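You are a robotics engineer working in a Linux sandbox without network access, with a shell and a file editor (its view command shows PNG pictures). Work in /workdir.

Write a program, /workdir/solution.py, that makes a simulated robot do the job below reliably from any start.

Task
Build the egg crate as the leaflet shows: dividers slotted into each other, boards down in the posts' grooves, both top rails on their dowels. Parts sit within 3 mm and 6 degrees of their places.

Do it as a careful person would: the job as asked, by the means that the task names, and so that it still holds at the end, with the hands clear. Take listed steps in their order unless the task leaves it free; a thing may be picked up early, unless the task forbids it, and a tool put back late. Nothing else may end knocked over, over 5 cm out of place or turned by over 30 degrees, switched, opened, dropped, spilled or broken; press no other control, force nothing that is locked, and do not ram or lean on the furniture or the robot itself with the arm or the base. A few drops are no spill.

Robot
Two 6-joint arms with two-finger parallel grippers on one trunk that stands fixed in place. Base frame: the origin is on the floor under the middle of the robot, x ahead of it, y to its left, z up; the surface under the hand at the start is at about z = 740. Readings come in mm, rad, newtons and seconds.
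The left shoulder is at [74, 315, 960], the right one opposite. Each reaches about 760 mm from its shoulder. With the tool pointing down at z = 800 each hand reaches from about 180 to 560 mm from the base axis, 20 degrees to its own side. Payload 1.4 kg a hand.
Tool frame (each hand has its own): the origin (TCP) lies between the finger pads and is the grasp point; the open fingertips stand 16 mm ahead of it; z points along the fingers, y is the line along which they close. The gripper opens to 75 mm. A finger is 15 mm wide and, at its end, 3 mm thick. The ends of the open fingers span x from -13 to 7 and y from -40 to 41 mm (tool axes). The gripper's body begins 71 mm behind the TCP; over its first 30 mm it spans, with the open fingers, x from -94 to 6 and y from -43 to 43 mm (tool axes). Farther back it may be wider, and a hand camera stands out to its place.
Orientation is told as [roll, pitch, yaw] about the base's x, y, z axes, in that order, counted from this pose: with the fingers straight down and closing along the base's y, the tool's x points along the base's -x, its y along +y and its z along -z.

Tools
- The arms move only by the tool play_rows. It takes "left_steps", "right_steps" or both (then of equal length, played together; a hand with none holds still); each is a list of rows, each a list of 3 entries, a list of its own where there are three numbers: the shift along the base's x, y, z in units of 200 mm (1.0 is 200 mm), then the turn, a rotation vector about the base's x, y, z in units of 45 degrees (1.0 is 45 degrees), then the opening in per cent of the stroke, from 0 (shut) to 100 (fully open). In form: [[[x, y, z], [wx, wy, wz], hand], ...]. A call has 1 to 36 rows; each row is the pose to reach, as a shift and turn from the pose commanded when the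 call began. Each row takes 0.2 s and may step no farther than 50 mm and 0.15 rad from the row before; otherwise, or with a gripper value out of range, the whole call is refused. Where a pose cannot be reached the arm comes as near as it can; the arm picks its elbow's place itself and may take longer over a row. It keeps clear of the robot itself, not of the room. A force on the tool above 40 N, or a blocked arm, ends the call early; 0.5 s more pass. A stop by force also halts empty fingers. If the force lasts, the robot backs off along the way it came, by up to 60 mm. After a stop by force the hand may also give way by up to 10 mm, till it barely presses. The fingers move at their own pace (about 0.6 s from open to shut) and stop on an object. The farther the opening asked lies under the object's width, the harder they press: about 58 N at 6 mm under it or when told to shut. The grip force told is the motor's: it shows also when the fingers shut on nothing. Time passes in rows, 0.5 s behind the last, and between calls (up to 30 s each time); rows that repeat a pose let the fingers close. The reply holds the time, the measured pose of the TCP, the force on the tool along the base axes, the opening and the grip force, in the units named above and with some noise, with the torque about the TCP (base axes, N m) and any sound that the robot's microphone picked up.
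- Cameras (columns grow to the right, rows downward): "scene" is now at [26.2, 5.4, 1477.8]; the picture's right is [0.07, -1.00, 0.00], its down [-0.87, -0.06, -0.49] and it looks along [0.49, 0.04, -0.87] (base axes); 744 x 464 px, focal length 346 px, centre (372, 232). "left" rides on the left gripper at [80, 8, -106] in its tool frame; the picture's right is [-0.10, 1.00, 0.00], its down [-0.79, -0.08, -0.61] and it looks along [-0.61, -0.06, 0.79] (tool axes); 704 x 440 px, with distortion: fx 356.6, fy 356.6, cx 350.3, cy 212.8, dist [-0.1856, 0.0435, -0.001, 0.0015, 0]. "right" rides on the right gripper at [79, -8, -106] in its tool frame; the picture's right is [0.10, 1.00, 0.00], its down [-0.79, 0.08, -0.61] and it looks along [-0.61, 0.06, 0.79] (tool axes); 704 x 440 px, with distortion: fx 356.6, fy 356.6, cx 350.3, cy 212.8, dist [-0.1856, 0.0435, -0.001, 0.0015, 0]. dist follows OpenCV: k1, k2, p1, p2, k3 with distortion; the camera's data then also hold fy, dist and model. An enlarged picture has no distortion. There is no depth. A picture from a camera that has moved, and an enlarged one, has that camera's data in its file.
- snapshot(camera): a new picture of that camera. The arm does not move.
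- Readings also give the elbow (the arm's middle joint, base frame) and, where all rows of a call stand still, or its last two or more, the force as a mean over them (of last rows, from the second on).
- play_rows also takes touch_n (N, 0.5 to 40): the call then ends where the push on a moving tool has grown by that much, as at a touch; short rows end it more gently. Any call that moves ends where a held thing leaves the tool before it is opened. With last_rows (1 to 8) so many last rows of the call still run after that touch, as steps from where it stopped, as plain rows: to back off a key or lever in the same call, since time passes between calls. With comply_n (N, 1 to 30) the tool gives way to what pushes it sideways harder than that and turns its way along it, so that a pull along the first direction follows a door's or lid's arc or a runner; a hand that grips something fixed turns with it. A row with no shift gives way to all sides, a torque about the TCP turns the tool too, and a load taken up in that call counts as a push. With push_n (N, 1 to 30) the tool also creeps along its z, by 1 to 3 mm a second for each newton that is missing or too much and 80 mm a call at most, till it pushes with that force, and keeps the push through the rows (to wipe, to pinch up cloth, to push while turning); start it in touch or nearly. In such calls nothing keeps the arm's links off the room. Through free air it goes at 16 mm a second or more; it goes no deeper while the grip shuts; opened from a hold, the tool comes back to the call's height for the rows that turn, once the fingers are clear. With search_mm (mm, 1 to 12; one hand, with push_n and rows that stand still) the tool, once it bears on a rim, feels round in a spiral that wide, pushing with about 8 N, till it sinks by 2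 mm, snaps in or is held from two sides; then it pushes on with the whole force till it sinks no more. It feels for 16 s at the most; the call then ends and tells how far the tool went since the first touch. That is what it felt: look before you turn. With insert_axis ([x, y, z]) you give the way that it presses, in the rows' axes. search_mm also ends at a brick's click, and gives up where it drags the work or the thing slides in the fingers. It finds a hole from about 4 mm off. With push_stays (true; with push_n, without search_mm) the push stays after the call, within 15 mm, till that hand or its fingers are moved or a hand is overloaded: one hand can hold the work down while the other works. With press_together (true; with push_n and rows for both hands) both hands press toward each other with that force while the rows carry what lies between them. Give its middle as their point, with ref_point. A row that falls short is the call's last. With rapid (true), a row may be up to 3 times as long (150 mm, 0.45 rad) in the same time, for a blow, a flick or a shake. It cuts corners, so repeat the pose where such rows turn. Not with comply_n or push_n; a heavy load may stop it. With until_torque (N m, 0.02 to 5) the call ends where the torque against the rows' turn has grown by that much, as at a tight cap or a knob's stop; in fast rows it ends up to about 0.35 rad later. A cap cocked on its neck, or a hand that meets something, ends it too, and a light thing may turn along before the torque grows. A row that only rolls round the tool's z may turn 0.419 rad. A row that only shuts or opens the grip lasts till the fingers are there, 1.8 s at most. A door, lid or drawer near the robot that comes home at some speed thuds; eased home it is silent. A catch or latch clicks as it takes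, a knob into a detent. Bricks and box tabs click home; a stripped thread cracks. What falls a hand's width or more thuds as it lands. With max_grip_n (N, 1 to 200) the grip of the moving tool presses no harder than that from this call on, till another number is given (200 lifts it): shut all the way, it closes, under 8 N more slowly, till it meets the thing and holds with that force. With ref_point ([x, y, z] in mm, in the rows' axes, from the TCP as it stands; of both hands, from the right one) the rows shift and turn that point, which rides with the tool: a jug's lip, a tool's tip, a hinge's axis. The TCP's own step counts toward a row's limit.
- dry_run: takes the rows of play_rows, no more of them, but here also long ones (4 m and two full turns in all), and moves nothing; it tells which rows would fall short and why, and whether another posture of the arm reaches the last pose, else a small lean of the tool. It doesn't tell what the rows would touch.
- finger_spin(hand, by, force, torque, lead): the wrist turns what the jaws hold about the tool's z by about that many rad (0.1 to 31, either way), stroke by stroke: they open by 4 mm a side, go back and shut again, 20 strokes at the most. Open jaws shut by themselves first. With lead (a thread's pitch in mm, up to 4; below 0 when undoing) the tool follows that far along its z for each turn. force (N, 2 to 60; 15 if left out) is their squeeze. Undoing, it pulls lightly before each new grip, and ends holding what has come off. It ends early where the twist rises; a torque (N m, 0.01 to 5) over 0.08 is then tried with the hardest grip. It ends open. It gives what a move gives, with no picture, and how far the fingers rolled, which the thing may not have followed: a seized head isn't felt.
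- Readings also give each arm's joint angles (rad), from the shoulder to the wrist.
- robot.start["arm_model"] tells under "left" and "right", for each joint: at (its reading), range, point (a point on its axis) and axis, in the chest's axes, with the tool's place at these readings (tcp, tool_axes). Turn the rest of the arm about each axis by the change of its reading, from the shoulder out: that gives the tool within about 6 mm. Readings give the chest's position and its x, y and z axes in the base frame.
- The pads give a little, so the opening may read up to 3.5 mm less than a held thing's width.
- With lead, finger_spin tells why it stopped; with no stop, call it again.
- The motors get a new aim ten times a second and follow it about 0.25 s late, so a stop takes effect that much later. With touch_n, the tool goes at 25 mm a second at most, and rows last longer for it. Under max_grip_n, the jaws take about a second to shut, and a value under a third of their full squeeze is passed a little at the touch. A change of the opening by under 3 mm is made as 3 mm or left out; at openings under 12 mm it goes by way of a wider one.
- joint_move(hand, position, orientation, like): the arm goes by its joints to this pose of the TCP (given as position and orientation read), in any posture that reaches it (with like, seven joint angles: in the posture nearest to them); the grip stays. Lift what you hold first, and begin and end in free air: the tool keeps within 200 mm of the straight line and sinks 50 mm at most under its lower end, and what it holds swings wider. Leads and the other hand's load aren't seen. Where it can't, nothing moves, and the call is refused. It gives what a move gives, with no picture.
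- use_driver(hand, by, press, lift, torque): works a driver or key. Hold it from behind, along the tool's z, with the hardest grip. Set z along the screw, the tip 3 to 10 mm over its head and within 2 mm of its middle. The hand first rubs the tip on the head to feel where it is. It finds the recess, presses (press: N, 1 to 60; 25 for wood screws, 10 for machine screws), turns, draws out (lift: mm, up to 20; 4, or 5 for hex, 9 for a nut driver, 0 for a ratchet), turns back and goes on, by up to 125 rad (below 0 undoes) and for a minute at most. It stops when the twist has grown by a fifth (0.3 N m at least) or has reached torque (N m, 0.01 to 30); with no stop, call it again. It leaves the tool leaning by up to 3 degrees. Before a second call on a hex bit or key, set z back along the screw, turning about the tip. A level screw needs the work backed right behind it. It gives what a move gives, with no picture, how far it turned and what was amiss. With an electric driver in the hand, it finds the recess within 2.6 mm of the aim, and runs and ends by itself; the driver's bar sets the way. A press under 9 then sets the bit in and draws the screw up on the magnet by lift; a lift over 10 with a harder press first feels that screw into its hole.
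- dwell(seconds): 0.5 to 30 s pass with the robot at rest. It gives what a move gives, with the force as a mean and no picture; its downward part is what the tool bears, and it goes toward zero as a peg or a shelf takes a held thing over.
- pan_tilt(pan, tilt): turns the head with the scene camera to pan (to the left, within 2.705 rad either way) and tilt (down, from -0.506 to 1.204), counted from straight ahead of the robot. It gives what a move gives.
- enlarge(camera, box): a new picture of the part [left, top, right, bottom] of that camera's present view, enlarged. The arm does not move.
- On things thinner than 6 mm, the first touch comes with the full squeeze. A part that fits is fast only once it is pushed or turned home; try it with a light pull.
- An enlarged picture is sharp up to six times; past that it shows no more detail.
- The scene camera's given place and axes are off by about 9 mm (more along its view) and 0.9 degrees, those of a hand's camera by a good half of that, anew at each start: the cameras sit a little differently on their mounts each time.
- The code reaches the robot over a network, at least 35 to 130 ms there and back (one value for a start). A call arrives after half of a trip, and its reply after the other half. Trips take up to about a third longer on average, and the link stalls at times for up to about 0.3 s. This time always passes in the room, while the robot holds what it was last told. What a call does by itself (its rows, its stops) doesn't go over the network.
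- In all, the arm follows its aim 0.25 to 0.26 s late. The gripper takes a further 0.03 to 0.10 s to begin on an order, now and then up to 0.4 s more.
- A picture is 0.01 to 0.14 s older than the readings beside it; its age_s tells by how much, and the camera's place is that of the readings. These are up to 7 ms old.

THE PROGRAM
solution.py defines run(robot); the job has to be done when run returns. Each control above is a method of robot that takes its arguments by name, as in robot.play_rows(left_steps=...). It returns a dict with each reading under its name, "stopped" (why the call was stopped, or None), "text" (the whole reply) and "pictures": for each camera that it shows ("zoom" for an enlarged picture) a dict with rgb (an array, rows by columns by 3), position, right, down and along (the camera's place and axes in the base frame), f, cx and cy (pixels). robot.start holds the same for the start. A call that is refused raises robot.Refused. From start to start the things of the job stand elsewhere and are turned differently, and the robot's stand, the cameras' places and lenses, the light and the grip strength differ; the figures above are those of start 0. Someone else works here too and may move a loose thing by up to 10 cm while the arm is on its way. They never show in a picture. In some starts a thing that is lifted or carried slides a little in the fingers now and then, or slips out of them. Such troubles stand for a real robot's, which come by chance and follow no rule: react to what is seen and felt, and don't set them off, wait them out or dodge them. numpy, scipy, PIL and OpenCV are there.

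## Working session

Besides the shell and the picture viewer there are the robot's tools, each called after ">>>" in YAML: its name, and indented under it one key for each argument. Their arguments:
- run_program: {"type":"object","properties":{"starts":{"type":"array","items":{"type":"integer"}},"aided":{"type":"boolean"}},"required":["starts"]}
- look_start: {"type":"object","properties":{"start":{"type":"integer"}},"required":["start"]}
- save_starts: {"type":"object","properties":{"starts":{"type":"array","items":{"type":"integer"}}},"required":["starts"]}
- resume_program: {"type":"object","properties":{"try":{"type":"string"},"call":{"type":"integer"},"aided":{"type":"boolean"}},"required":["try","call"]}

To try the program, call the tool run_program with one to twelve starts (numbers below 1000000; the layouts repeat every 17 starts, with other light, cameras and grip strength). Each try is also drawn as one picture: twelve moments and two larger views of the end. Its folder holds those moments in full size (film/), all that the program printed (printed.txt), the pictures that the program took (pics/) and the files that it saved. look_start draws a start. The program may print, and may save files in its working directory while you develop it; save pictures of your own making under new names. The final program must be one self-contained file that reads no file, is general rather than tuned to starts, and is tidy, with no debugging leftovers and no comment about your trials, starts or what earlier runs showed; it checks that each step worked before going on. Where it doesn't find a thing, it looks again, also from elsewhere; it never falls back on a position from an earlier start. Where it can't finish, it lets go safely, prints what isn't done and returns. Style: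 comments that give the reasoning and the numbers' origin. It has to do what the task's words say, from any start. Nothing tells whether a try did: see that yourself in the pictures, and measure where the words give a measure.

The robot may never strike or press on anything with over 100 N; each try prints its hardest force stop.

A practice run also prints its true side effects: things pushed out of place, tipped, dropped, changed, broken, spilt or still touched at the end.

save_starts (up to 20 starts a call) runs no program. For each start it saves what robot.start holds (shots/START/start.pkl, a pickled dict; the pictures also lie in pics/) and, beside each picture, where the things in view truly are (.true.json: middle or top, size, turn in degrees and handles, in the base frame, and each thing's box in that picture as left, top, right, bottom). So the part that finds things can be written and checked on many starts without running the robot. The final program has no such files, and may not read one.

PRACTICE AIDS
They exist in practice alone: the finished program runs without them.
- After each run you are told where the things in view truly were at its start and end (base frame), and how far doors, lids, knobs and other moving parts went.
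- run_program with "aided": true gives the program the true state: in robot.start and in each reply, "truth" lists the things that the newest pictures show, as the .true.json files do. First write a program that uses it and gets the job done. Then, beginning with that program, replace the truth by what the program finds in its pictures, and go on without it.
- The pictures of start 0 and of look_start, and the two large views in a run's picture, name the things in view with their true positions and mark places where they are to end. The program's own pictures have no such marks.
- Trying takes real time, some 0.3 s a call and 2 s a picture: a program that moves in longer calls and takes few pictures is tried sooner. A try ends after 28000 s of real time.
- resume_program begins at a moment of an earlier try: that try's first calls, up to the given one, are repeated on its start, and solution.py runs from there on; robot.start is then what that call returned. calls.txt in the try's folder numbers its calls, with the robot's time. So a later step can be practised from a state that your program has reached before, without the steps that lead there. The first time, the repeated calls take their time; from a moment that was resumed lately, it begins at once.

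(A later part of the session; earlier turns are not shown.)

View /workdir/dev/a.png

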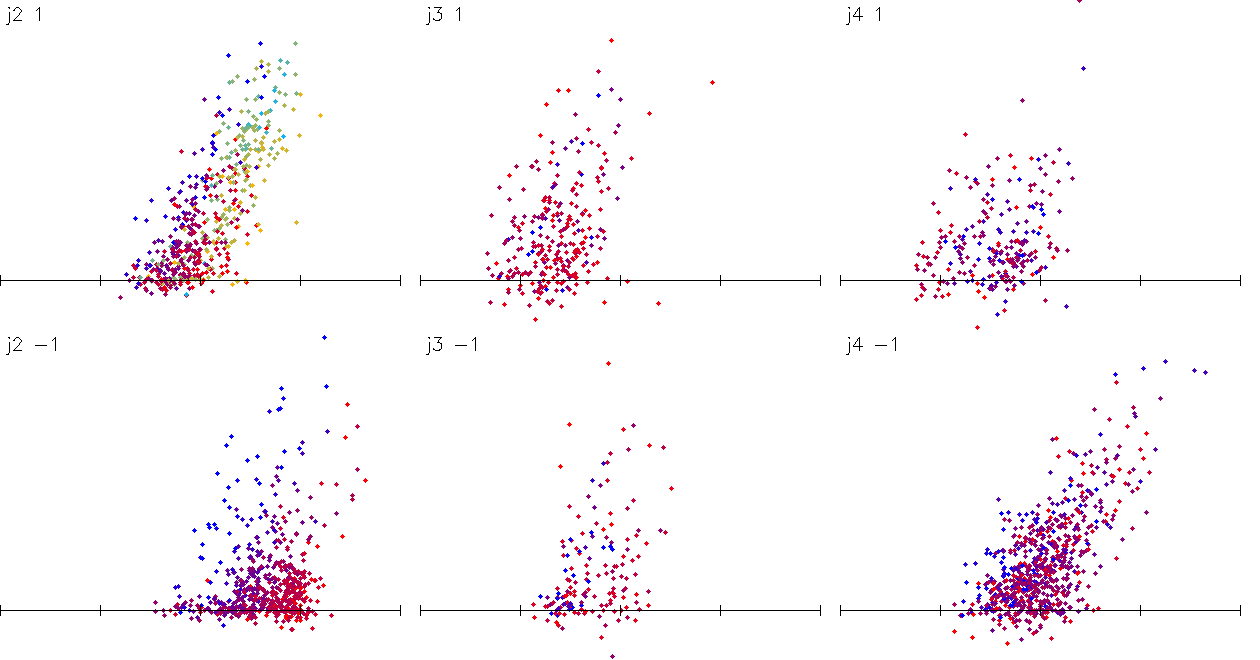

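```bash
cd /workdir && wc -l src/*.py && cat src/45_arm.py src/50_bench.py
```

```text
   168 src/10_geometry.py
   131 src/20_parts.py
   290 src/30_vision.py
   136 src/35_finding.py
   158 src/40_kinematics.py
   205 src/45_arm.py
   192 src/50_bench.py
   352 src/60_plan.py
   336 src/70_job.py
  1968 total
# ----------------------------------------------------------------------------
# Driving a soft arm with friction, whose readings are off by degrees
# ----------------------------------------------------------------------------
ROW = 0.2
# Measured on the arms: how far a joint trails its command in steady motion, the shortest pulse
# that moves it at all, and the share of the rest of a pulse that it then follows.
TRAIL = np.array([0.42, 1.5, 0.9, 1.35, 1.15, 0.7]) * DEG
BREAKAWAY = np.array([0.7, 1.6, 1.15, 1.25, 1.25, 1.0]) * DEG
FOLLOWS = np.array([0.6, 0.85, 0.75, 0.65, 0.65, 0.65])
STIFFNESS = np.array([80, 80, 80, 10, 10, 10]) * 1000.0  # N mm per rad, from the give under known loads
PLAY = np.array([0.16, 0, 0, 0, 0.09, 0.1]) * DEG  # gravity takes up the play of the three pitch joints
SUBSETS = (np.arange(1, 64)[:, None] >> np.arange(6)) & 1 > 0


class Halt(Exception):
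    """Something that the step in hand cannot go on from."""


class Lost(Halt):
    """The held part has left the fingers."""


def gravity_torques(frames):
    """The weight's torque on each joint in N m, with rough masses: it only scales the fitted sag."""
    at = [T[..., :3, 3] for T in frames]
    hand = at[6] - 40 * frames[6][..., :3, 0] - 85 * frames[6][..., :3, 2]
    loads = [(1, (at[1] + at[2]) / 2, 0.0137), (2, (at[2] + at[3]) / 2, 0.0098), (3, (at[3] + at[4]) / 2, 0.0044),
             (4, at[4], 0.0039), (5, hand, 0.0069)]
    return np.stack([sum((np.cross(c - at[j], -EZ * weight) * frames[j][..., :3, AXES[j]]).sum(-1)
                         for link, c, weight in loads if link >= j) for j in range(6)], -1)


class Arm:
    def __init__(self, robot, name):
        self.robot, self.name = robot, name
        self.side = 1 if name == "left" else -1
        x, y, _ = robot.start["arm_model"][name]["point"][0]
        self.shoulder = pose((x, y, round(robot.start["chest position"][2])))
        # The readings' errors, estimated from pictures as the work goes on: joint offsets, sag per
        # N m, the place of the shoulder and that of the fingers on the flange.
        self.errors = np.zeros(24)
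        self.errors[9] = 0.4 * DEG
        self.doubt = np.diag(np.r_[np.full(6, 1.8 * DEG), np.array([0.01, 0.1, 0.15, 0.4, 0.3, 0.3]) * DEG,
                                   spread((12, 12, 7), 0.5), spread(2, 0.6)] ** 2)
        self.breakaway = np.array([BREAKAWAY, BREAKAWAY])  # for turning forth and back
        self.hand, self.held, self.grip = Frame(np.eye(4)), None, 100.0
        self.q = self.aim = self.partner = None
        self.slack = np.zeros(6)
        self.read(robot.start)
        self.aim, self.in_step = self.q, False
        given = inv(chain(self.shoulder, self.q)[-1]) @ given_pose(robot.start["pictures"][name])
        self.camera = Frame(given, parent=self.hand)

    # -- where the hand truly is
    def bias(self, q, errors):
        return errors[:6] + errors[6:12] * gravity_torques(chain(self.shoulder, q)) + self.slack

    def links(self, q, errors=None):
        """The true poses of the links and the tool at the readings q."""
        errors = self.errors if errors is None else errors
        frames = chain(nudge(self.shoulder, errors[12:18]), q + self.bias(q, errors))
        return frames[:6] + [nudge(frames[6], errors[18:])]

    def solve(self, tools):
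        """The readings at which the tool truly has these poses."""
        q = joints_for(nudge(self.shoulder, self.errors[12:18]), tools @ inv(nudge(np.eye(4), self.errors[18:])))
        return q - self.bias(q - self.errors[:6], self.errors)

    def error_slopes(self):
        here = self.links(self.q)[-1]
        return np.array([twist_between(here, self.links(self.q, self.errors + 1e-4 * e)[-1])
                         for e in np.eye(24)]).T * 1e4

    def hand_doubt(self):
        H = self.error_slopes()
        return H @ self.doubt @ H.T

    def learn(self, covariance, widen):
        """Takes over the hand's pose as fitted to pictures, with hand_doubt() * widen as prior (a Kalman step)."""
        self.doubt = self.doubt * widen
        H = self.error_slopes()
        prior = H @ self.doubt @ H.T
        gain = self.doubt @ H.T @ np.linalg.inv(prior)
        self.doubt = self.doubt - gain @ (prior - covariance) @ gain.T
        for _ in range(2):
            self.errors = self.errors + gain @ twist_between(self.links(self.q)[-1], self.hand.local)
        self.hand.local = self.links(self.q)[-1]

    def read(self, reply):
        R = Rotation.from_euler("xyz", reply[self.name + "_orientation"]).as_matrix() @ DOWN
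        before, self.q = self.q, joints_for(self.shoulder, pose(reply[self.name + "_position"], R))
        self.width = reply[self.name + "_gripper_width"]
        if before is not None:
            moved = self.q - before
            self.slack = np.clip(self.slack - moved, -PLAY, PLAY)
            # What the model leaves out, about 0.1 degrees a joint, changes as the arm moves.
            self.doubt[:6, :6] += np.eye(6) * (0.1 * DEG) ** 2 * min(1, 0.001 + np.abs(moved).max() / 0.2)
        self.hand.local = self.links(self.q)[-1]

    # -- commands
    def play(self, aims, **options):
        """Commands one row for each set of joint angles. Tells whether all rows ran."""
        limit = 3 if options.get("rapid") else 1
        rows = []
        for aim in np.clip(aims, LOW - [0, 0, 6 * DEG, 0, 0, 0], HIGH):
            last = rows[-1] if rows else self.aim
            step = twist_between(*chain(self.shoulder, np.array([last, aim]))[-1])
            parts = int(max(np.linalg.norm(step[:3]) / 47, np.linalg.norm(step[3:]) / 0.14) / limit) + 1
            rows += [last + (aim - last) * (i + 1) / parts for i in range(parts)]
        for i in range(0, len(rows), 36):
            origin, *tools = chain(self.shoulder, np.array([self.aim] + rows[i:i + 36]))[-1]
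            steps = [[((T[:3, 3] - origin[:3, 3]) / 200).tolist(),
                      (rotvec(T[:3, :3] @ origin[:3, :3].T) / (45 * DEG)).tolist(), self.grip] for T in tools]
            reply = self.robot.play_rows(**{self.name + "_steps": steps}, **options)
            self.read(reply)
            self.partner.read(reply)
            self.aim = rows[i:i + 36][-1]
            if reply["stopped"]:
                print(f"The {self.name} arm stopped: {reply['stopped']}")
                self.aim, self.in_step = self.q, False
                return False
        return True

    def synchronise(self):
        """Rows count from the commanded pose, which no reading tells; a joint move sets it anew."""
        T = chain(self.shoulder, self.q)[-1]
        try:
            reply = self.robot.joint_move(hand=self.name, position=T[:3, 3].tolist(),
                                          orientation=Rotation.from_matrix(T[:3, :3] @ DOWN).as_euler("xyz").tolist())
        except self.robot.Refused:
            return
        self.aim, self.in_step = self.q, True
        self.read(reply)

    def open_to(self, opening):
        self.grip = float(np.clip(100 * opening / STROKE, 0, 100))
        return self.play([self.q] * 3)

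    def follow(self, path, speed=200.0, push=np.zeros(6)):
        """Runs through joint angles at about speed mm/s, each command ahead by what friction holds back."""
        path = np.vstack([self.q, path])
        tools = chain(self.shoulder, path)[-1]
        legs = np.maximum(np.linalg.norm(np.diff(tools[:, :3, 3], axis=0), axis=1),
                          np.abs(np.diff(path, axis=0)).max(1) * 330)
        way = np.r_[0, np.cumsum(legs + 1e-6)]
        count = int(way[-1] / (speed * ROW)) + 3
        pace = np.minimum(np.minimum(np.arange(count), np.arange(count)[::-1]) + 0.7, 2.5)
        marks = np.r_[0, np.cumsum(pace)] / pace.sum() * way[-1]
        q = np.stack([np.interp(marks, way, joint) for joint in path.T], 1)
        # A joint that has next to no way to go is better left sticking.
        left = np.array([q[min(i + 3, count)] - q[max(i - 3, 0)] for i in range(1, count + 1)])
        lead = TRAIL * np.sign(np.diff(q, axis=0)) * (np.abs(left) > 0.15 * DEG)
        return self.play(np.vstack([q[1:] + lead, q[-1] + lead[-1], q[-1]]) + push)

    def line(self, start, goal, count=8):
        """Joint angles along the straight way between two true tool poses."""
        turn = rotvec(goal[:3, :3] @ start[:3, :3].T)
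        return self.solve(np.array([pose(start[:3, 3] + s * (goal[:3, 3] - start[:3, 3]), rot(s * turn) @ start[:3, :3])
                                    for s in np.arange(1, count + 1) / count]))

    def glide(self, goal, speed=60.0, **options):
        return self.follow(self.line(self.hand.world, goal), speed, **options)

    def pressing(self, force, point):
        """The lead of the joints' commands that makes a point of the hand exert a force."""
        return force @ point_slopes(self.links(self.q), point)[0] / STIFFNESS

    def pulse(self, change):
        """Moves joints by little: a short command past their friction, then back to where they should be."""
        way = (change < 0).astype(int), np.arange(6)
        size = (self.breakaway[way] + np.abs(change) / FOLLOWS) * (change != 0)
        before = self.q
        done = self.play([before + np.sign(change) * size] * 2 + [before + change], rapid=True)
        short = (np.abs(change) - (self.q - before) * np.sign(change)) * (change != 0)
        stuck = (change != 0) & (np.abs(self.q - before) < 0.08 * DEG)
        self.breakaway[way] += np.clip(0.4 * short / FOLLOWS, -0.25 * DEG, 0.25 * DEG) + 0.05 * DEG * stuck
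        self.breakaway = np.clip(self.breakaway, 0.5 * BREAKAWAY, 1.7 * BREAKAWAY)
        return done

    def settle(self, goal, measure, pulses=12):
        """Pulses the tool towards goal till measure @ (its twist from there) is within 1 in every row."""
        caution, last, best = 1.0, np.inf, np.inf
        for attempt in range(pulses + 1):
            miss = measure @ twist_between(goal, self.hand.world)
            worst = np.abs(miss).max()
            best = min(best, worst)
            # A miss that grows is a sign of contact, which more pulses only make worse.
            if worst < 1 or attempt == pulses or worst > best + 3:
                return worst
            caution, last = caution * 0.4 if 0.8 < worst / last < 1.25 else 1.0, worst
            frames = self.links(self.q)
            axes = np.array([T[:3, axis] for T, axis in zip(frames, AXES)]).T
            slopes = measure @ np.vstack([goal[:3, :3].T @ point_slopes(frames, frames[6][:3, 3])[0],
                                          goal[:3, :3].T @ axes])
            # Every joint that moves adds its own scatter, so as few are moved as will do, more if it stalls.
            options = []
            for used in SUBSETS:
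                A = slopes[:, used]
                reach = (A * A).sum(0)
                change = np.zeros(6)
                change[used] = -np.linalg.solve(A.T @ A + np.diag(0.04 * reach + 1.0), A.T @ miss)
                scatter = (reach * ((0.1 * DEG) ** 2 + (0.2 * change[used]) ** 2)).sum()
                options.append((((miss + slopes @ change) ** 2).sum() + caution * scatter, change))
            if not self.pulse(min(options, key=lambda option: option[0])[1]):
                return np.inf
# ----------------------------------------------------------------------------
# What is where: the arms, the cameras and the things, kept up to date from pictures
# ----------------------------------------------------------------------------
class Changed(Halt):
    """The pictures don't show a thing where it was."""


def corners(thing, margin=0.0):
    boxes = thing.shape.boxes
    return apply(thing.world, box_points(boxes[:, 0].min(0) - margin, boxes[:, 1].max(0) + margin, 1e3))


def outline_balls(thing, step=10):
    """Points on the edges of a thing's box, in its own axes, as balls of no size."""
    boxes = thing.shape.boxes
    return np.pad(box_points(boxes[:, 0].min(0), boxes[:, 1].max(0), step), ((0, 0), (0, 1)))


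class Bench:
    def __init__(self, robot):
        self.robot, self.rng = robot, np.random.default_rng(0)
        self.left, self.right = self.arms = Arm(robot, "left"), Arm(robot, "right")
        self.left.partner, self.right.partner = self.right, self.left
        self.things, self.marks = [], []
        self.floor = self.head = self.open_table = None
        self.wide = {arm.name: View(robot.start["pictures"][arm.name], arm.camera) for arm in self.arms}
        # The plate that carries the arms may overhang the table.
        self.trunk = Frame(np.eye(4), Shape().solid((-300, -520, 800), (180, 520, 865)))

    def family(self, thing):
        return [t for t in self.things if t.rides_on(thing)]

    def strangers(self, *frames):
        return [t for t in self.things if not any(t.rides_on(frame) for frame in frames)]

    # -- pictures
    def view(self, arm=None, points=None):
        """A picture from a hand or the head, enlarged on the points if there are any, the arms masked."""
        name, camera = (arm.name, arm.camera) if arm else ("scene", self.head)
        if points is None:
            picture = self.robot.snapshot(camera=name)["pictures"][name]
        else:
            size, uv = self.wide[name].size, self.wide[name].project(points)
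            half = np.clip((np.ptp(uv, axis=0) / size).max(), 1 / 6, 0.98) * size / 2
            centre = np.clip((uv.min(0) + uv.max(0)) / 2, half + 1, size - half - 1)
            box = np.r_[centre - half, centre + half].round(1).tolist()
            picture = self.robot.enlarge(camera=name, box=box)["pictures"]["zoom"]
        view = View(picture, camera)
        self.mask(view)
        return view

    def mask(self, view):
        view.blind = np.zeros(view.size[::-1], np.uint8)
        for arm in self.arms:
            frames, own = arm.links(arm.q), view.camera is arm.camera
            lumps = [apply(frames[6], finger_corners(arm.width, side, rows))
                     for side in (-1, 1) for rows in ([0, 1], [1, 2], [2, 3, 4, 5])]
            lumps += [apply(frames[link], points) for link, points in (COVERS[:1] if own else COVERS)]
            margin = 1.2 if own else 2 + np.sqrt(np.trace(arm.hand_doubt()[:3, :3]))
            for lump in lumps:
                local = apply(inv(view.camera.world), lump)
                local = local[local[:, 2] > 20]
                if len(local) > 2:
                    hull = cv2.convexHull(view.pixels(local).round().astype(np.int32))
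                    cv2.fillConvexPoly(view.blind, hull, 1)
                    cv2.polylines(view.blind, [hull], True, 1, int(2 * margin * view.f[0] / local[:, 2].mean()) + 1)

    def look(self, views, *wanted):
        """Fits the hands and the things to the views. The wanted things have to show, each near where it was."""
        shown = [t for t in self.things if any(view.faces(corners(t, 20)) for view in views)]
        screens = shown + [self.trunk]
        arms = [arm for arm in self.arms if arm.held or any(view.camera is arm.camera for view in views)]
        free = {arm.hand: arm.hand_doubt() for arm in arms}
        for thing in shown:
            if thing in wanted or thing.parent is self.floor and self.floor in wanted:
                free[thing] = thing.doubt + thing.wander
            elif thing.parent is None:
                free[thing] = thing.doubt + thing.wander / (1 if any(t.rides_on(thing) for t in wanted) else 25)
        before = {frame: frame.local for frame in free}
        means = {frame: local if getattr(frame, "place", None) is None else frame.place for frame, local in before.items()}
        widened = dict.fromkeys(free, 1)
        standing = [t for t in shown if not any(t.rides_on(arm.hand) for arm in arms)]
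        for arm in arms:
            hunt([view for view in views if view.camera is arm.camera], standing, screens, arm.hand, free[arm.hand],
                 self.rng)
        self.marks, doubts = fit(views, shown, screens, free, (3, 1.5, 1), means)
        # What fits badly or is restless is sought farther afield, and stays there if it fits better.
        for widen in (1, 12):
            found = False
            for frame in sorted(free, key=lambda f: f.parent is not None):
                count, share = support(self.marks, frame)
                watched = frame in wanted or frame not in shown
                if count > 15 and (share < (0.72 if widen == 1 else 0.6 if watched else 0.45)
                                   or widen == 1 and frame in shown and frame.restless):
                    loose = (free[frame] + (doubt(2, 0.5) if frame not in shown else frame.wander)) * widen
                    if self.seek(views, shown, screens, frame, loose):
                        found, widened[frame] = True, 4 * widen
                        means[frame] = frame.local
            if found:
                self.marks, doubts = fit(views, shown, screens, {f: C * widened[f] for f, C in free.items()},
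                                         (2, 1), means)
        missing = [t for t in wanted if not self.shows(t)]
        if missing or any(len(m.uv) > 60 and support([m])[1] < 0.35 for m in self.marks if m.view is views[0]):
            for frame in free:
                frame.local = before[frame]
            raise Changed(f"the {missing[0].name} is not where it was" if missing else "things have moved")
        for arm in arms:
            arm.learn(doubts[arm.hand], widened[arm.hand])
        for thing in shown:
            if thing in free and thing.place is None:
                thing.doubt = doubts[thing]

    def seek(self, views, shown, screens, frame, loose):
        """Tries a frame all over its covariance; tells whether it has found a clearly better pose."""
        start = frame.local
        own = [view for view in views if view.camera.rides_on(frame)]
        bodies = [t for t in shown if t.rides_on(frame) != bool(own)]
        views = own or views
        old = merit(fit(views, bodies, screens, {frame: loose}, (1,))[0], frame)
        frame.local = start
        hunt(views, bodies, screens, frame, loose, self.rng, tries=800)
        marks, _ = fit(views, bodies, screens, {frame: loose}, (2, 1))
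        if merit(marks, frame) > old + 3 + 0.03 * support(marks, frame)[0]:
            return True
        frame.local = start
        return False

    def shows(self, thing):
        count, share = support(self.marks, thing)
        return count >= 15 and share > 0.45

    # -- the first look round
    def find_kit(self):
        """Finds the floor, the racks with their parts and the rails, and the head camera's true place."""
        for pan, tilt in ((0, 0.98), (0.12, 0.9), (-0.12, 1.06)):
            self.robot.pan_tilt(pan=pan, tilt=tilt)
            self.robot.dwell(seconds=0.5)
            picture = self.robot.snapshot(camera="scene")["pictures"]["scene"]
            self.head, self.things = Frame(given_pose(picture)), []
            wide = self.wide["scene"] = View(picture, self.head)
            self.mask(wide)
            survey, shares = Survey(wide), []
            for kind in [FLOOR, *RACKS, RAIL, RAIL]:
                thing = Thing(kind, flat(0, 0, FLOOR_TOP if kind is FLOOR else TABLE))
                family = [thing] + [Thing(stocked, local, thing) for stocked, local in kind.stock]
                for part in family[1:]:
                    # A post has little play in its block; a board can slide and lean in its ribs.
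                    part.doubt = doubt((0.5, 0.5, 0.1), (0.5, 0.5, 2)) if part.kind is POST else doubt(
                        (2, 0.4, 0.1), (2, 0.1, 0.3))
                    part.wander = part.doubt / 2
                shares.append(search(survey, thing, family, self.things, self.rng) / (0.7 if kind is RAIL else 0.42))
                self.things += family
            if min(shares) > 1:
                break
        else:
            raise Halt("the kit could not be found")
        self.floor = self.things[0]
        tops = [t for t in self.things if t.parent is None]
        views = [self.view(None, np.vstack([corners(t, 15) for t in self.family(top)])) for top in tops[:4]]
        # The known sizes and the level table give the camera's height and lean.
        free = {self.head: doubt(10, 1), **{t: sliding(30, 5) for t in tops}}
        fit([wide], self.things, self.things, free, (2, 1))
        fit([wide] + views, self.things, self.things, free, (4, 2, 1))
        for post in (t for t in self.things if t.kind is POST):
            self.turn_to_fit(post, views)
        self.marks, _ = fit([wide] + views, self.things, self.things, free, (1.5, 1))
        self.open_table = Survey(wide).open_table(self.things)

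    def turn_to_fit(self, post, views):
        """Colour doesn't tell which way a post's grooves face; the edges do."""
        options = []
        for local in [post.local @ flat(0, 0, 0, k * QUARTER) for k in range(4)]:
            post.local = local
            marks = [Marks(view, [post], self.things, pitch=3) for view in views]
            marks = [m for m in marks if len(m.uv)]
            for m in marks:
                m.search(3)
            count, share = support(marks)
            options.append((count * (share - 0.55), local))
        post.local = max(options, key=lambda option: option[0])[1]

    def find_fingers(self, arm, views):
        """The camera sits some millimetres off its given place on the hand; the fingers' outline tells where."""
        fingers = Frame(np.eye(4), fingers_shape(arm.width), arm.hand)
        loose, given = doubt((4, 4, 7), 0.1), arm.camera.local
        for view in views:
            view.blind = None
        hunt(views, [fingers], [], arm.camera, loose, self.rng)
        marks, _ = fit(views, [fingers], [], {arm.camera: loose}, (3, 1.5, 1), {arm.camera: given})
        for view in views:
            self.mask(view)
        return support(marks)[1]
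```

```bash
cd /workdir && cat src/70_job.py
```

```text
# ----------------------------------------------------------------------------
# The job
# ----------------------------------------------------------------------------
# How far a part may sit off its place within its play: mm along, degrees about its axes.
PLAYS = {LONG: ((1.5, 0.3, 0.1), (0.7, 0.1, 0.2)), CROSS: ((0.7, 0.7, 0.15), (1, 0.15, 0.8)),
         POST: ((0.3, 0.3, 0.15), (0.6, 0.6, 2)), SIDE: ((0.5, 0.4, 0.15), (0.6, 0.1, 0.2)),
         END: ((0.5, 0.4, 0.15), (0.6, 0.1, 0.2)), RAIL: ((0.5, 0.5, 0.15), (0.5, 0.15, 0.3))}
HOVER = 3.5  # above a rim while lining up: the pulses scatter by about 1.5 mm in height


def gauge(frame, points, shift, turn_deg, drift=np.zeros(3)):
    """For Arm.settle: the errors of points and of the turn of a frame on the tool, in its axes and in tolerances.

    drift is the way that the points will go per mm of height, which is then no error."""
    R = frame[:3, :3]
    ways = (np.eye(3) - np.outer(drift * (1, 1, 0), EZ)) @ R.T / np.array(shift)[:, None]
    rows = [np.c_[ways, np.cross(point, ways)] for point in apply(frame, points)]
    return np.vstack(rows + [np.c_[np.zeros((3, 3)), R.T / np.array(turn_deg)[:, None] / DEG]])


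class Job(Planner):
    # -- getting about
    def travel(self, arm, goal):
        if not arm.in_step:
            arm.synchronise()
        try:
            legs = self.route(arm, drawn_in(goal))
        except Halt:
            if self.parked(arm.partner):
                raise
            self.park(arm.partner)
            legs = self.route(arm, drawn_in(goal))
        for leg in legs:
            if not arm.follow(leg):
                raise Halt(f"the {arm.name} arm met something on its way")

    def rest_angles(self, arm):
        """Out to the side, where the arm hides nothing from the head."""
        return arm.solve(tool_pose((230, 520 * arm.side, 950), 50 * DEG * arm.side, 0))

    def parked(self, arm):
        return np.abs(arm.q - self.rest_angles(arm)).max() < 6 * DEG

    def park(self, arm):
        if not self.parked(arm):
            self.travel(arm, self.rest_angles(arm))

    def watch(self, arm):
        goal = self.lookout(arm)
        if np.abs(arm.q - goal).max() > 6 * DEG:
            self.travel(arm, goal)
            self.look([self.view(arm), self.view(None, corners(self.floor))], self.floor)

    def prepare(self):
        for arm in self.arms:
            arm.synchronise()
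            arm.follow([self.rest_angles(arm)])
        self.find_kit()
        for arm in self.arms:
            # Three unlike poses, high enough for the first 30 mm of error, bring that down to a few.
            for x, y, z, heading, tilt in ((280, 220, 960, -20, 0), (380, 400, 950, -75, 5), (370, 130, 930, 20, 12)):
                self.travel(arm, arm.solve(tool_pose((x, y * arm.side, z), heading * arm.side * DEG, tilt * DEG)))
                view = self.view(arm)
                if z == 960:
                    self.find_fingers(arm, [self.wide[arm.name], view])
                self.look([view])
            self.park(arm)

    def study(self, arm, thing, *more, aside=False):
        """Looks at a thing from a hand and, enlarged, from the head and perhaps from the other hand."""
        points = np.vstack([corners(t, 20) for t in (thing, thing.parent or thing, *more) if t.shape])
        views = [self.view(arm), self.view(None, points)]
        if aside:
            views.append(self.view(arm.partner, points))
        self.look(views, thing, *more)

    # -- taking hold and letting go
    def grip(self, arm, thing, grasp):
        grasps = GRASPS[thing.kind]
        width, take = grasps.width[grasp], grasps.take[grasp]
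        measure = gauge(np.eye(4), [(0, 0, TIP / 2)], (2, 0.8, 1.2), (1.2, 2, 1))

        def target(back):
            return thing.world @ take @ pose(-EZ * back)

        arm.open_to(width + 2 * MARGIN)
        self.travel(arm, arm.solve(target(grasps.depth + 22)))
        self.study(arm, thing)
        for back in (grasps.depth + 5, 0):
            arm.glide(target(back))
            arm.settle(target(back), measure / 2, 4)
            self.study(arm, thing)
        if arm.settle(target(0), measure, 6) > 4:
            raise Halt(f"the fingers did not get round the {thing.name}")
        arm.open_to(0)
        # The pads give by up to 3.5 mm.
        if not max(width - 4.5, 1) < arm.width < width + 2:
            raise Halt(f"the fingers closed to {arm.width:.1f} mm on the {thing.name}")

    def pick(self, move):
        arm, part, grasps = move.arm, move.part, GRASPS[move.part.kind]
        racks = [part.parent] if part.parent else []
        self.grip(arm, part, move.grasp)
        # The pads square the part up; within their plane it stays as it was, and may slide later.
        hold = grasps.hold[move.grasp]
        offset = twist_between(np.eye(4), inv(arm.hand.world) @ part.world @ grasps.take[move.grasp])
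        part.parent, part.place, part.restless, arm.held = arm.hand, None, True, part
        part.local = nudge(np.eye(4), offset * (1, 0, 1, 0, 1, 0)) @ inv(hold)
        part.doubt = doubt((2, 0.5, 2), (0.4, 2, 0.4), hold)
        part.wander = doubt((2, 0.05, 2), (0.05, 2, 0.05), hold)
        self.lift(arm, 24)
        self.study(arm, part, *racks)

    def let_go(self, arm):
        arm.play([arm.q] * 2)
        arm.open_to(arm.width + 1 + 2 * MARGIN)
        arm.held = None

    def withdraw(self, arm, depth):
        arm.follow(drawn_in(arm.line(arm.hand.world, arm.hand.world @ pose(-EZ * (depth + 20)))), 60)

    def put_down(self, arm, part, spot):
        """Lays the held part on the table."""
        self.travel(arm, arm.solve(shifted(spot, EZ * 16) @ inv(part.local)))
        self.study(arm, part)
        self.lower(arm, part, shifted(spot, -EZ))
        part.parent, part.local, part.restless = None, flat(*part.world[:2, 3], TABLE, yaw_of(part.world)), False
        part.doubt, part.wander = sliding(4, 3), sliding(1.5, 0.5)
        self.let_go(arm)
        self.withdraw(arm, GRASPS[part.kind].depth)
        self.study(arm, part)

    # -- sliding the floor or a stand
    def drag(self, arm, thing, path):
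        """Draws the gripped thing along a path, about 25 mm at a time, and looks where it has got to."""
        hold, lag = inv(thing.world) @ arm.hand.world, np.zeros(6)
        rim = apply(inv(thing.world), corners(thing))
        for i, goal in enumerate(path):
            if i + 1 < len(path) and np.abs(apply(goal, rim) - corners(thing)).max() < 20:
                continue
            aims = arm.line(arm.hand.world, goal @ hold)
            # About 3 N overcome the table's friction; a light lift keeps the hand from adding to it.
            pull = 3 * unit((goal @ hold - arm.hand.world)[:3, 3] * (1, 1, 0)) + EZ
            if not arm.follow(aims, 50, arm.pressing(pull, arm.hand.world[:3, 3]) + lag):
                raise Halt(f"the {thing.name} sticks")
            lag = np.clip(lag + 0.5 * (aims[-1] - arm.q), -3 * DEG, 3 * DEG)
            T = arm.hand.world @ inv(hold)
            thing.local, thing.doubt = flat(*T[:2, 3], thing.local[2, 3], yaw_of(T)), sliding(4, 3)
            self.study(arm, thing)
            if np.abs(apply(goal, rim) - corners(thing)).max() > 30:
                raise Halt(f"the {thing.name} does not follow")

    def slide(self, thing, path):
        for rail in self.in_the_way(thing, path):
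            move = self.lay_aside(rail, [Frame(T, t.shape) for t in self.family(thing)
                                         for T in path[::2] @ inv(thing.world) @ t.world])
            self.park(move.arm.partner)
            self.pick(move)
            self.put_down(move.arm, rail, move.place)
        while len(path) > 1:
            arm, grasp, count = self.handle(thing, path)
            if count < 2:
                raise Halt(f"the {thing.name} cannot be slid any farther")
            self.park(arm.partner)
            self.grip(arm, thing, grasp)
            self.drag(arm, thing, path[1:count])
            self.let_go(arm)
            self.withdraw(arm, GRASPS[thing.kind].depth)
            self.study(arm, thing)
            path = path[count - 1:]

    # -- putting a part in
    def opening(self, kind, place, gate):
        """A gate over a place, in the room, shifted and turned with the parts that form its rim."""
        mates = [t for t in self.things if t.kind is MATES[kind] and t.place is not None]
        offsets = np.zeros((2, 3))
        for i, end in enumerate((-SPAN[kind], SPAN[kind]) if mates and gate.height else ()):
            point = apply(place, (end, 0, min(gate.height, SLOT_DEPTH) if kind is CROSS else gate.height))
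            mate = min(mates, key=lambda t: np.linalg.norm(t.place[:2, 3] - point[:2]))
            offsets[i] = (apply(mate.local @ inv(mate.place), point) - point) @ place[:3, :3]
        yaw = (offsets[1, 1] - offsets[0, 1]) / (2 * SPAN[kind])
        return self.floor.world @ place @ flat(offsets[gate.ends, 0].mean(), offsets[:, 1].mean(), 0, yaw) @ gate.pose

    def heights(self, part, goal):
        """How far the two guided points of a part are above where a pose has them."""
        ends = np.outer((-1, 1), EX * SPAN[part.kind])
        return (apply(part.world, ends) - apply(goal, ends))[:, 2]

    def passed(self, part, place, gate, depth, tries=0):
        """Whether the part is so far past a rim, or stands on the floor, where a divider has to be in its place too."""
        goal = self.opening(part.kind, place, gate)
        heights = self.heights(part, goal)[gate.ends]
        if gate.height:
            return heights.max() < -depth
        off = twist_between(goal, part.world)
        stray = {LONG: abs(off[0]) / 2, CROSS: abs(off[1]) + abs(off[5]) * CLIP_Y}.get(part.kind, 0)
        return heights.mean() < 1.2 and heights.max() < 2 and stray < 0.9 + 0.2 * tries

    def hover(self, arm, part, goal, gate):
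        """The tool's pose just above a gate from which the shoulder's pitch alone takes the part through it.

        Joints break free at different moments, so a straight start strays by more than the chamfers take.
        Also gives the measure for settling there, and the part's rise per radian of that pitch."""
        q = arm.solve(shifted(goal, -EZ * 0.7) @ inv(part.local))
        swing = point_slopes(arm.links(q), goal[:3, 3])[0, :, 1]
        ends = np.outer((-1, 1), EX * SPAN[part.kind]) - EZ * TENON * (part.kind is POST)
        measure = gauge(part.local, ends, (*gate.slack, 1.3), (1.2, 1.5, 1.2), goal[:3, :3].T @ swing / swing[2])
        return arm.links(q + np.eye(6)[1] * (HOVER + 0.7) / swing[2])[-1], measure, swing[2]

    def lower(self, arm, part, goal, force=4.0):
        """Takes the held part down to a pose in short steps, pushing where its guides hold it back."""
        for _ in range(8):
            start = self.heights(part, goal).mean()
            if start < 2:
                break
            step = shifted(goal, EZ * max(start - 16, 0) * (start > 20))
            arm.glide(step @ inv(part.local), 40)
            if self.heights(part, step).mean() > 3:
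                arm.glide(step @ inv(part.local), 40, push=arm.pressing(-EZ * force, part.world[:3, 3]))
                arm.play([arm.q])
            if start - self.heights(part, goal).mean() < 1:
                break

    def press(self, arm, part, force):
        arm.play([arm.q + arm.pressing(-EZ * force, part.world[:3, 3])] * 2 + [arm.q])

    def swing(self, arm, part, goal, rise, depth):
        """Pitches the shoulder till the part is so far past a gate."""
        for _ in range(3):
            left = self.heights(part, goal).mean() + depth
            if left > 1:
                arm.pulse(-np.eye(6)[1] * left / rise)

    def thread(self, arm, part, place, way):
        """Looks, and deals with the first gate that the part has not passed. Tells whether it got through all."""
        tries, stage, patience, strained = [0] * len(way), 0, 0, 0
        while max(tries) < 4 and strained < 2:
            self.study(arm, part, self.floor, aside=True)
            while stage and not self.passed(part, place, way[stage - 1], 0.3):
                stage -= 1
            while self.passed(part, place, way[stage], 2, tries[stage]):
                stage += 1
                if stage == len(way):
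                    return True
            gate = way[stage]
            goal = self.opening(part.kind, place, gate)
            off = twist_between(goal, part.world)
            if (stage or off[2] < 0) and (np.abs(off[:2]).max() > 9 or np.abs(off[3:]).max() > 13 * DEG):
                return False
            if gate.slack is None:
                # Its guides take it home.
                self.lower(arm, part, goal, 3 + 2 * tries[stage])
                self.press(arm, part, 7 + 2 * tries[stage])
                tries[stage] += 1
                continue
            if not patience:
                # After two misses the pictures are not trusted to the half millimetre.
                dither = pose(self.rng.normal(size=3) * (0.8, 0.8, 0) * (tries[stage] > 1))
            above, measure, rise = self.hover(arm, part, goal @ dither, gate)
            miss = twist_between(above, arm.hand.world)
            if np.abs(measure @ miss).max() > 1.15 + 0.2 * patience:
                if np.linalg.norm(miss[:3]) > 5:
                    self.lower(arm, part, shifted(above @ part.local, EZ * 4))
                    arm.glide(shifted(above, EZ * 1.5), 40)
                patience += 1
                strained += arm.settle(above, measure) > 3 or patience > 5
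                continue
            self.swing(arm, part, goal, rise, 3 if gate.height else 0.5)
            if gate.height or tries[stage]:
                self.lower(arm, part, shifted(goal, -EZ * (4.5 if gate.height else 2)), 3 + tries[stage])
            tries[stage], patience, strained = tries[stage] + 1, 0, 0
        return False

    def lift(self, arm, height):
        """Straight up, in short steps: long ones stray enough to take the neighbours along."""
        start = arm.hand.world
        for z in np.linspace(0, height, int(height / 13) + 2)[1:]:
            arm.follow(drawn_in(arm.line(arm.hand.world, shifted(start, EZ * z))), 40)

    def insert(self, arm, part, place):
        kind = part.kind
        way = gates(kind, len(self.vacant(kind)) == len(kind.places))
        for _ in range(3):
            start = shifted(self.opening(kind, place, way[0]), EZ * 18)
            self.travel(arm, arm.solve(start @ inv(part.local)))
            if self.thread(arm, part, place, way):
                return
            self.lift(arm, max(-self.heights(part, start).min() - 6, 5))
            self.study(arm, part, self.floor, aside=True)
        raise Halt(f"the {part.name} does not go in")

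    def release(self, arm, part, place):
        """Lets go of a part that sits in its place, and sees that it stays."""
        kind = part.kind
        part.attach(self.floor)
        part.place, part.restless = place, kind is LONG
        for placed in (t for t in self.things if t.place is not None):
            placed.restless &= kind is LONG
            # Until a cross divider ties them, the long ones tip over in their clips at a breath.
            tipping = doubt(0, (5 * placed.restless, 0, 0), pose(EZ * 3.5))
            placed.doubt = placed.wander = doubt(*PLAYS[placed.kind]) + tipping
        self.let_go(arm)
        self.study(arm, part, self.floor, aside=True)
        self.withdraw(arm, GRASPS[kind].depth)
        self.study(arm, part, self.floor, aside=True)

    def build(self):
        self.slide(self.floor, self.floor_slide())
        slid = []
        for kind in LEAFLET:
            while self.vacant(kind):
                move = self.next_move(kind)
                if move is None:
                    stand = self.loose(kind)[0].parent
                    if stand is None or stand.kind not in GRASPS or len(slid) > 3:
                        raise Halt(f"no {kind.name} is in reach")
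                    slid.append((stand, self.stand_slide(stand)))
                    self.slide(*slid[-1])
                    continue
                self.watch(move.arm.partner)
                self.pick(move)
                self.insert(move.arm, move.part, move.place)
                self.release(move.arm, move.part, move.place)
        for stand, path in slid[::-1]:
            self.slide(stand, path[::-1])


def run(robot):
    job = Job(robot)
    try:
        job.prepare()
        job.build()
        for arm in job.arms:
            job.park(arm)
    except Halt as why:
        print("Stopped:", why)
```

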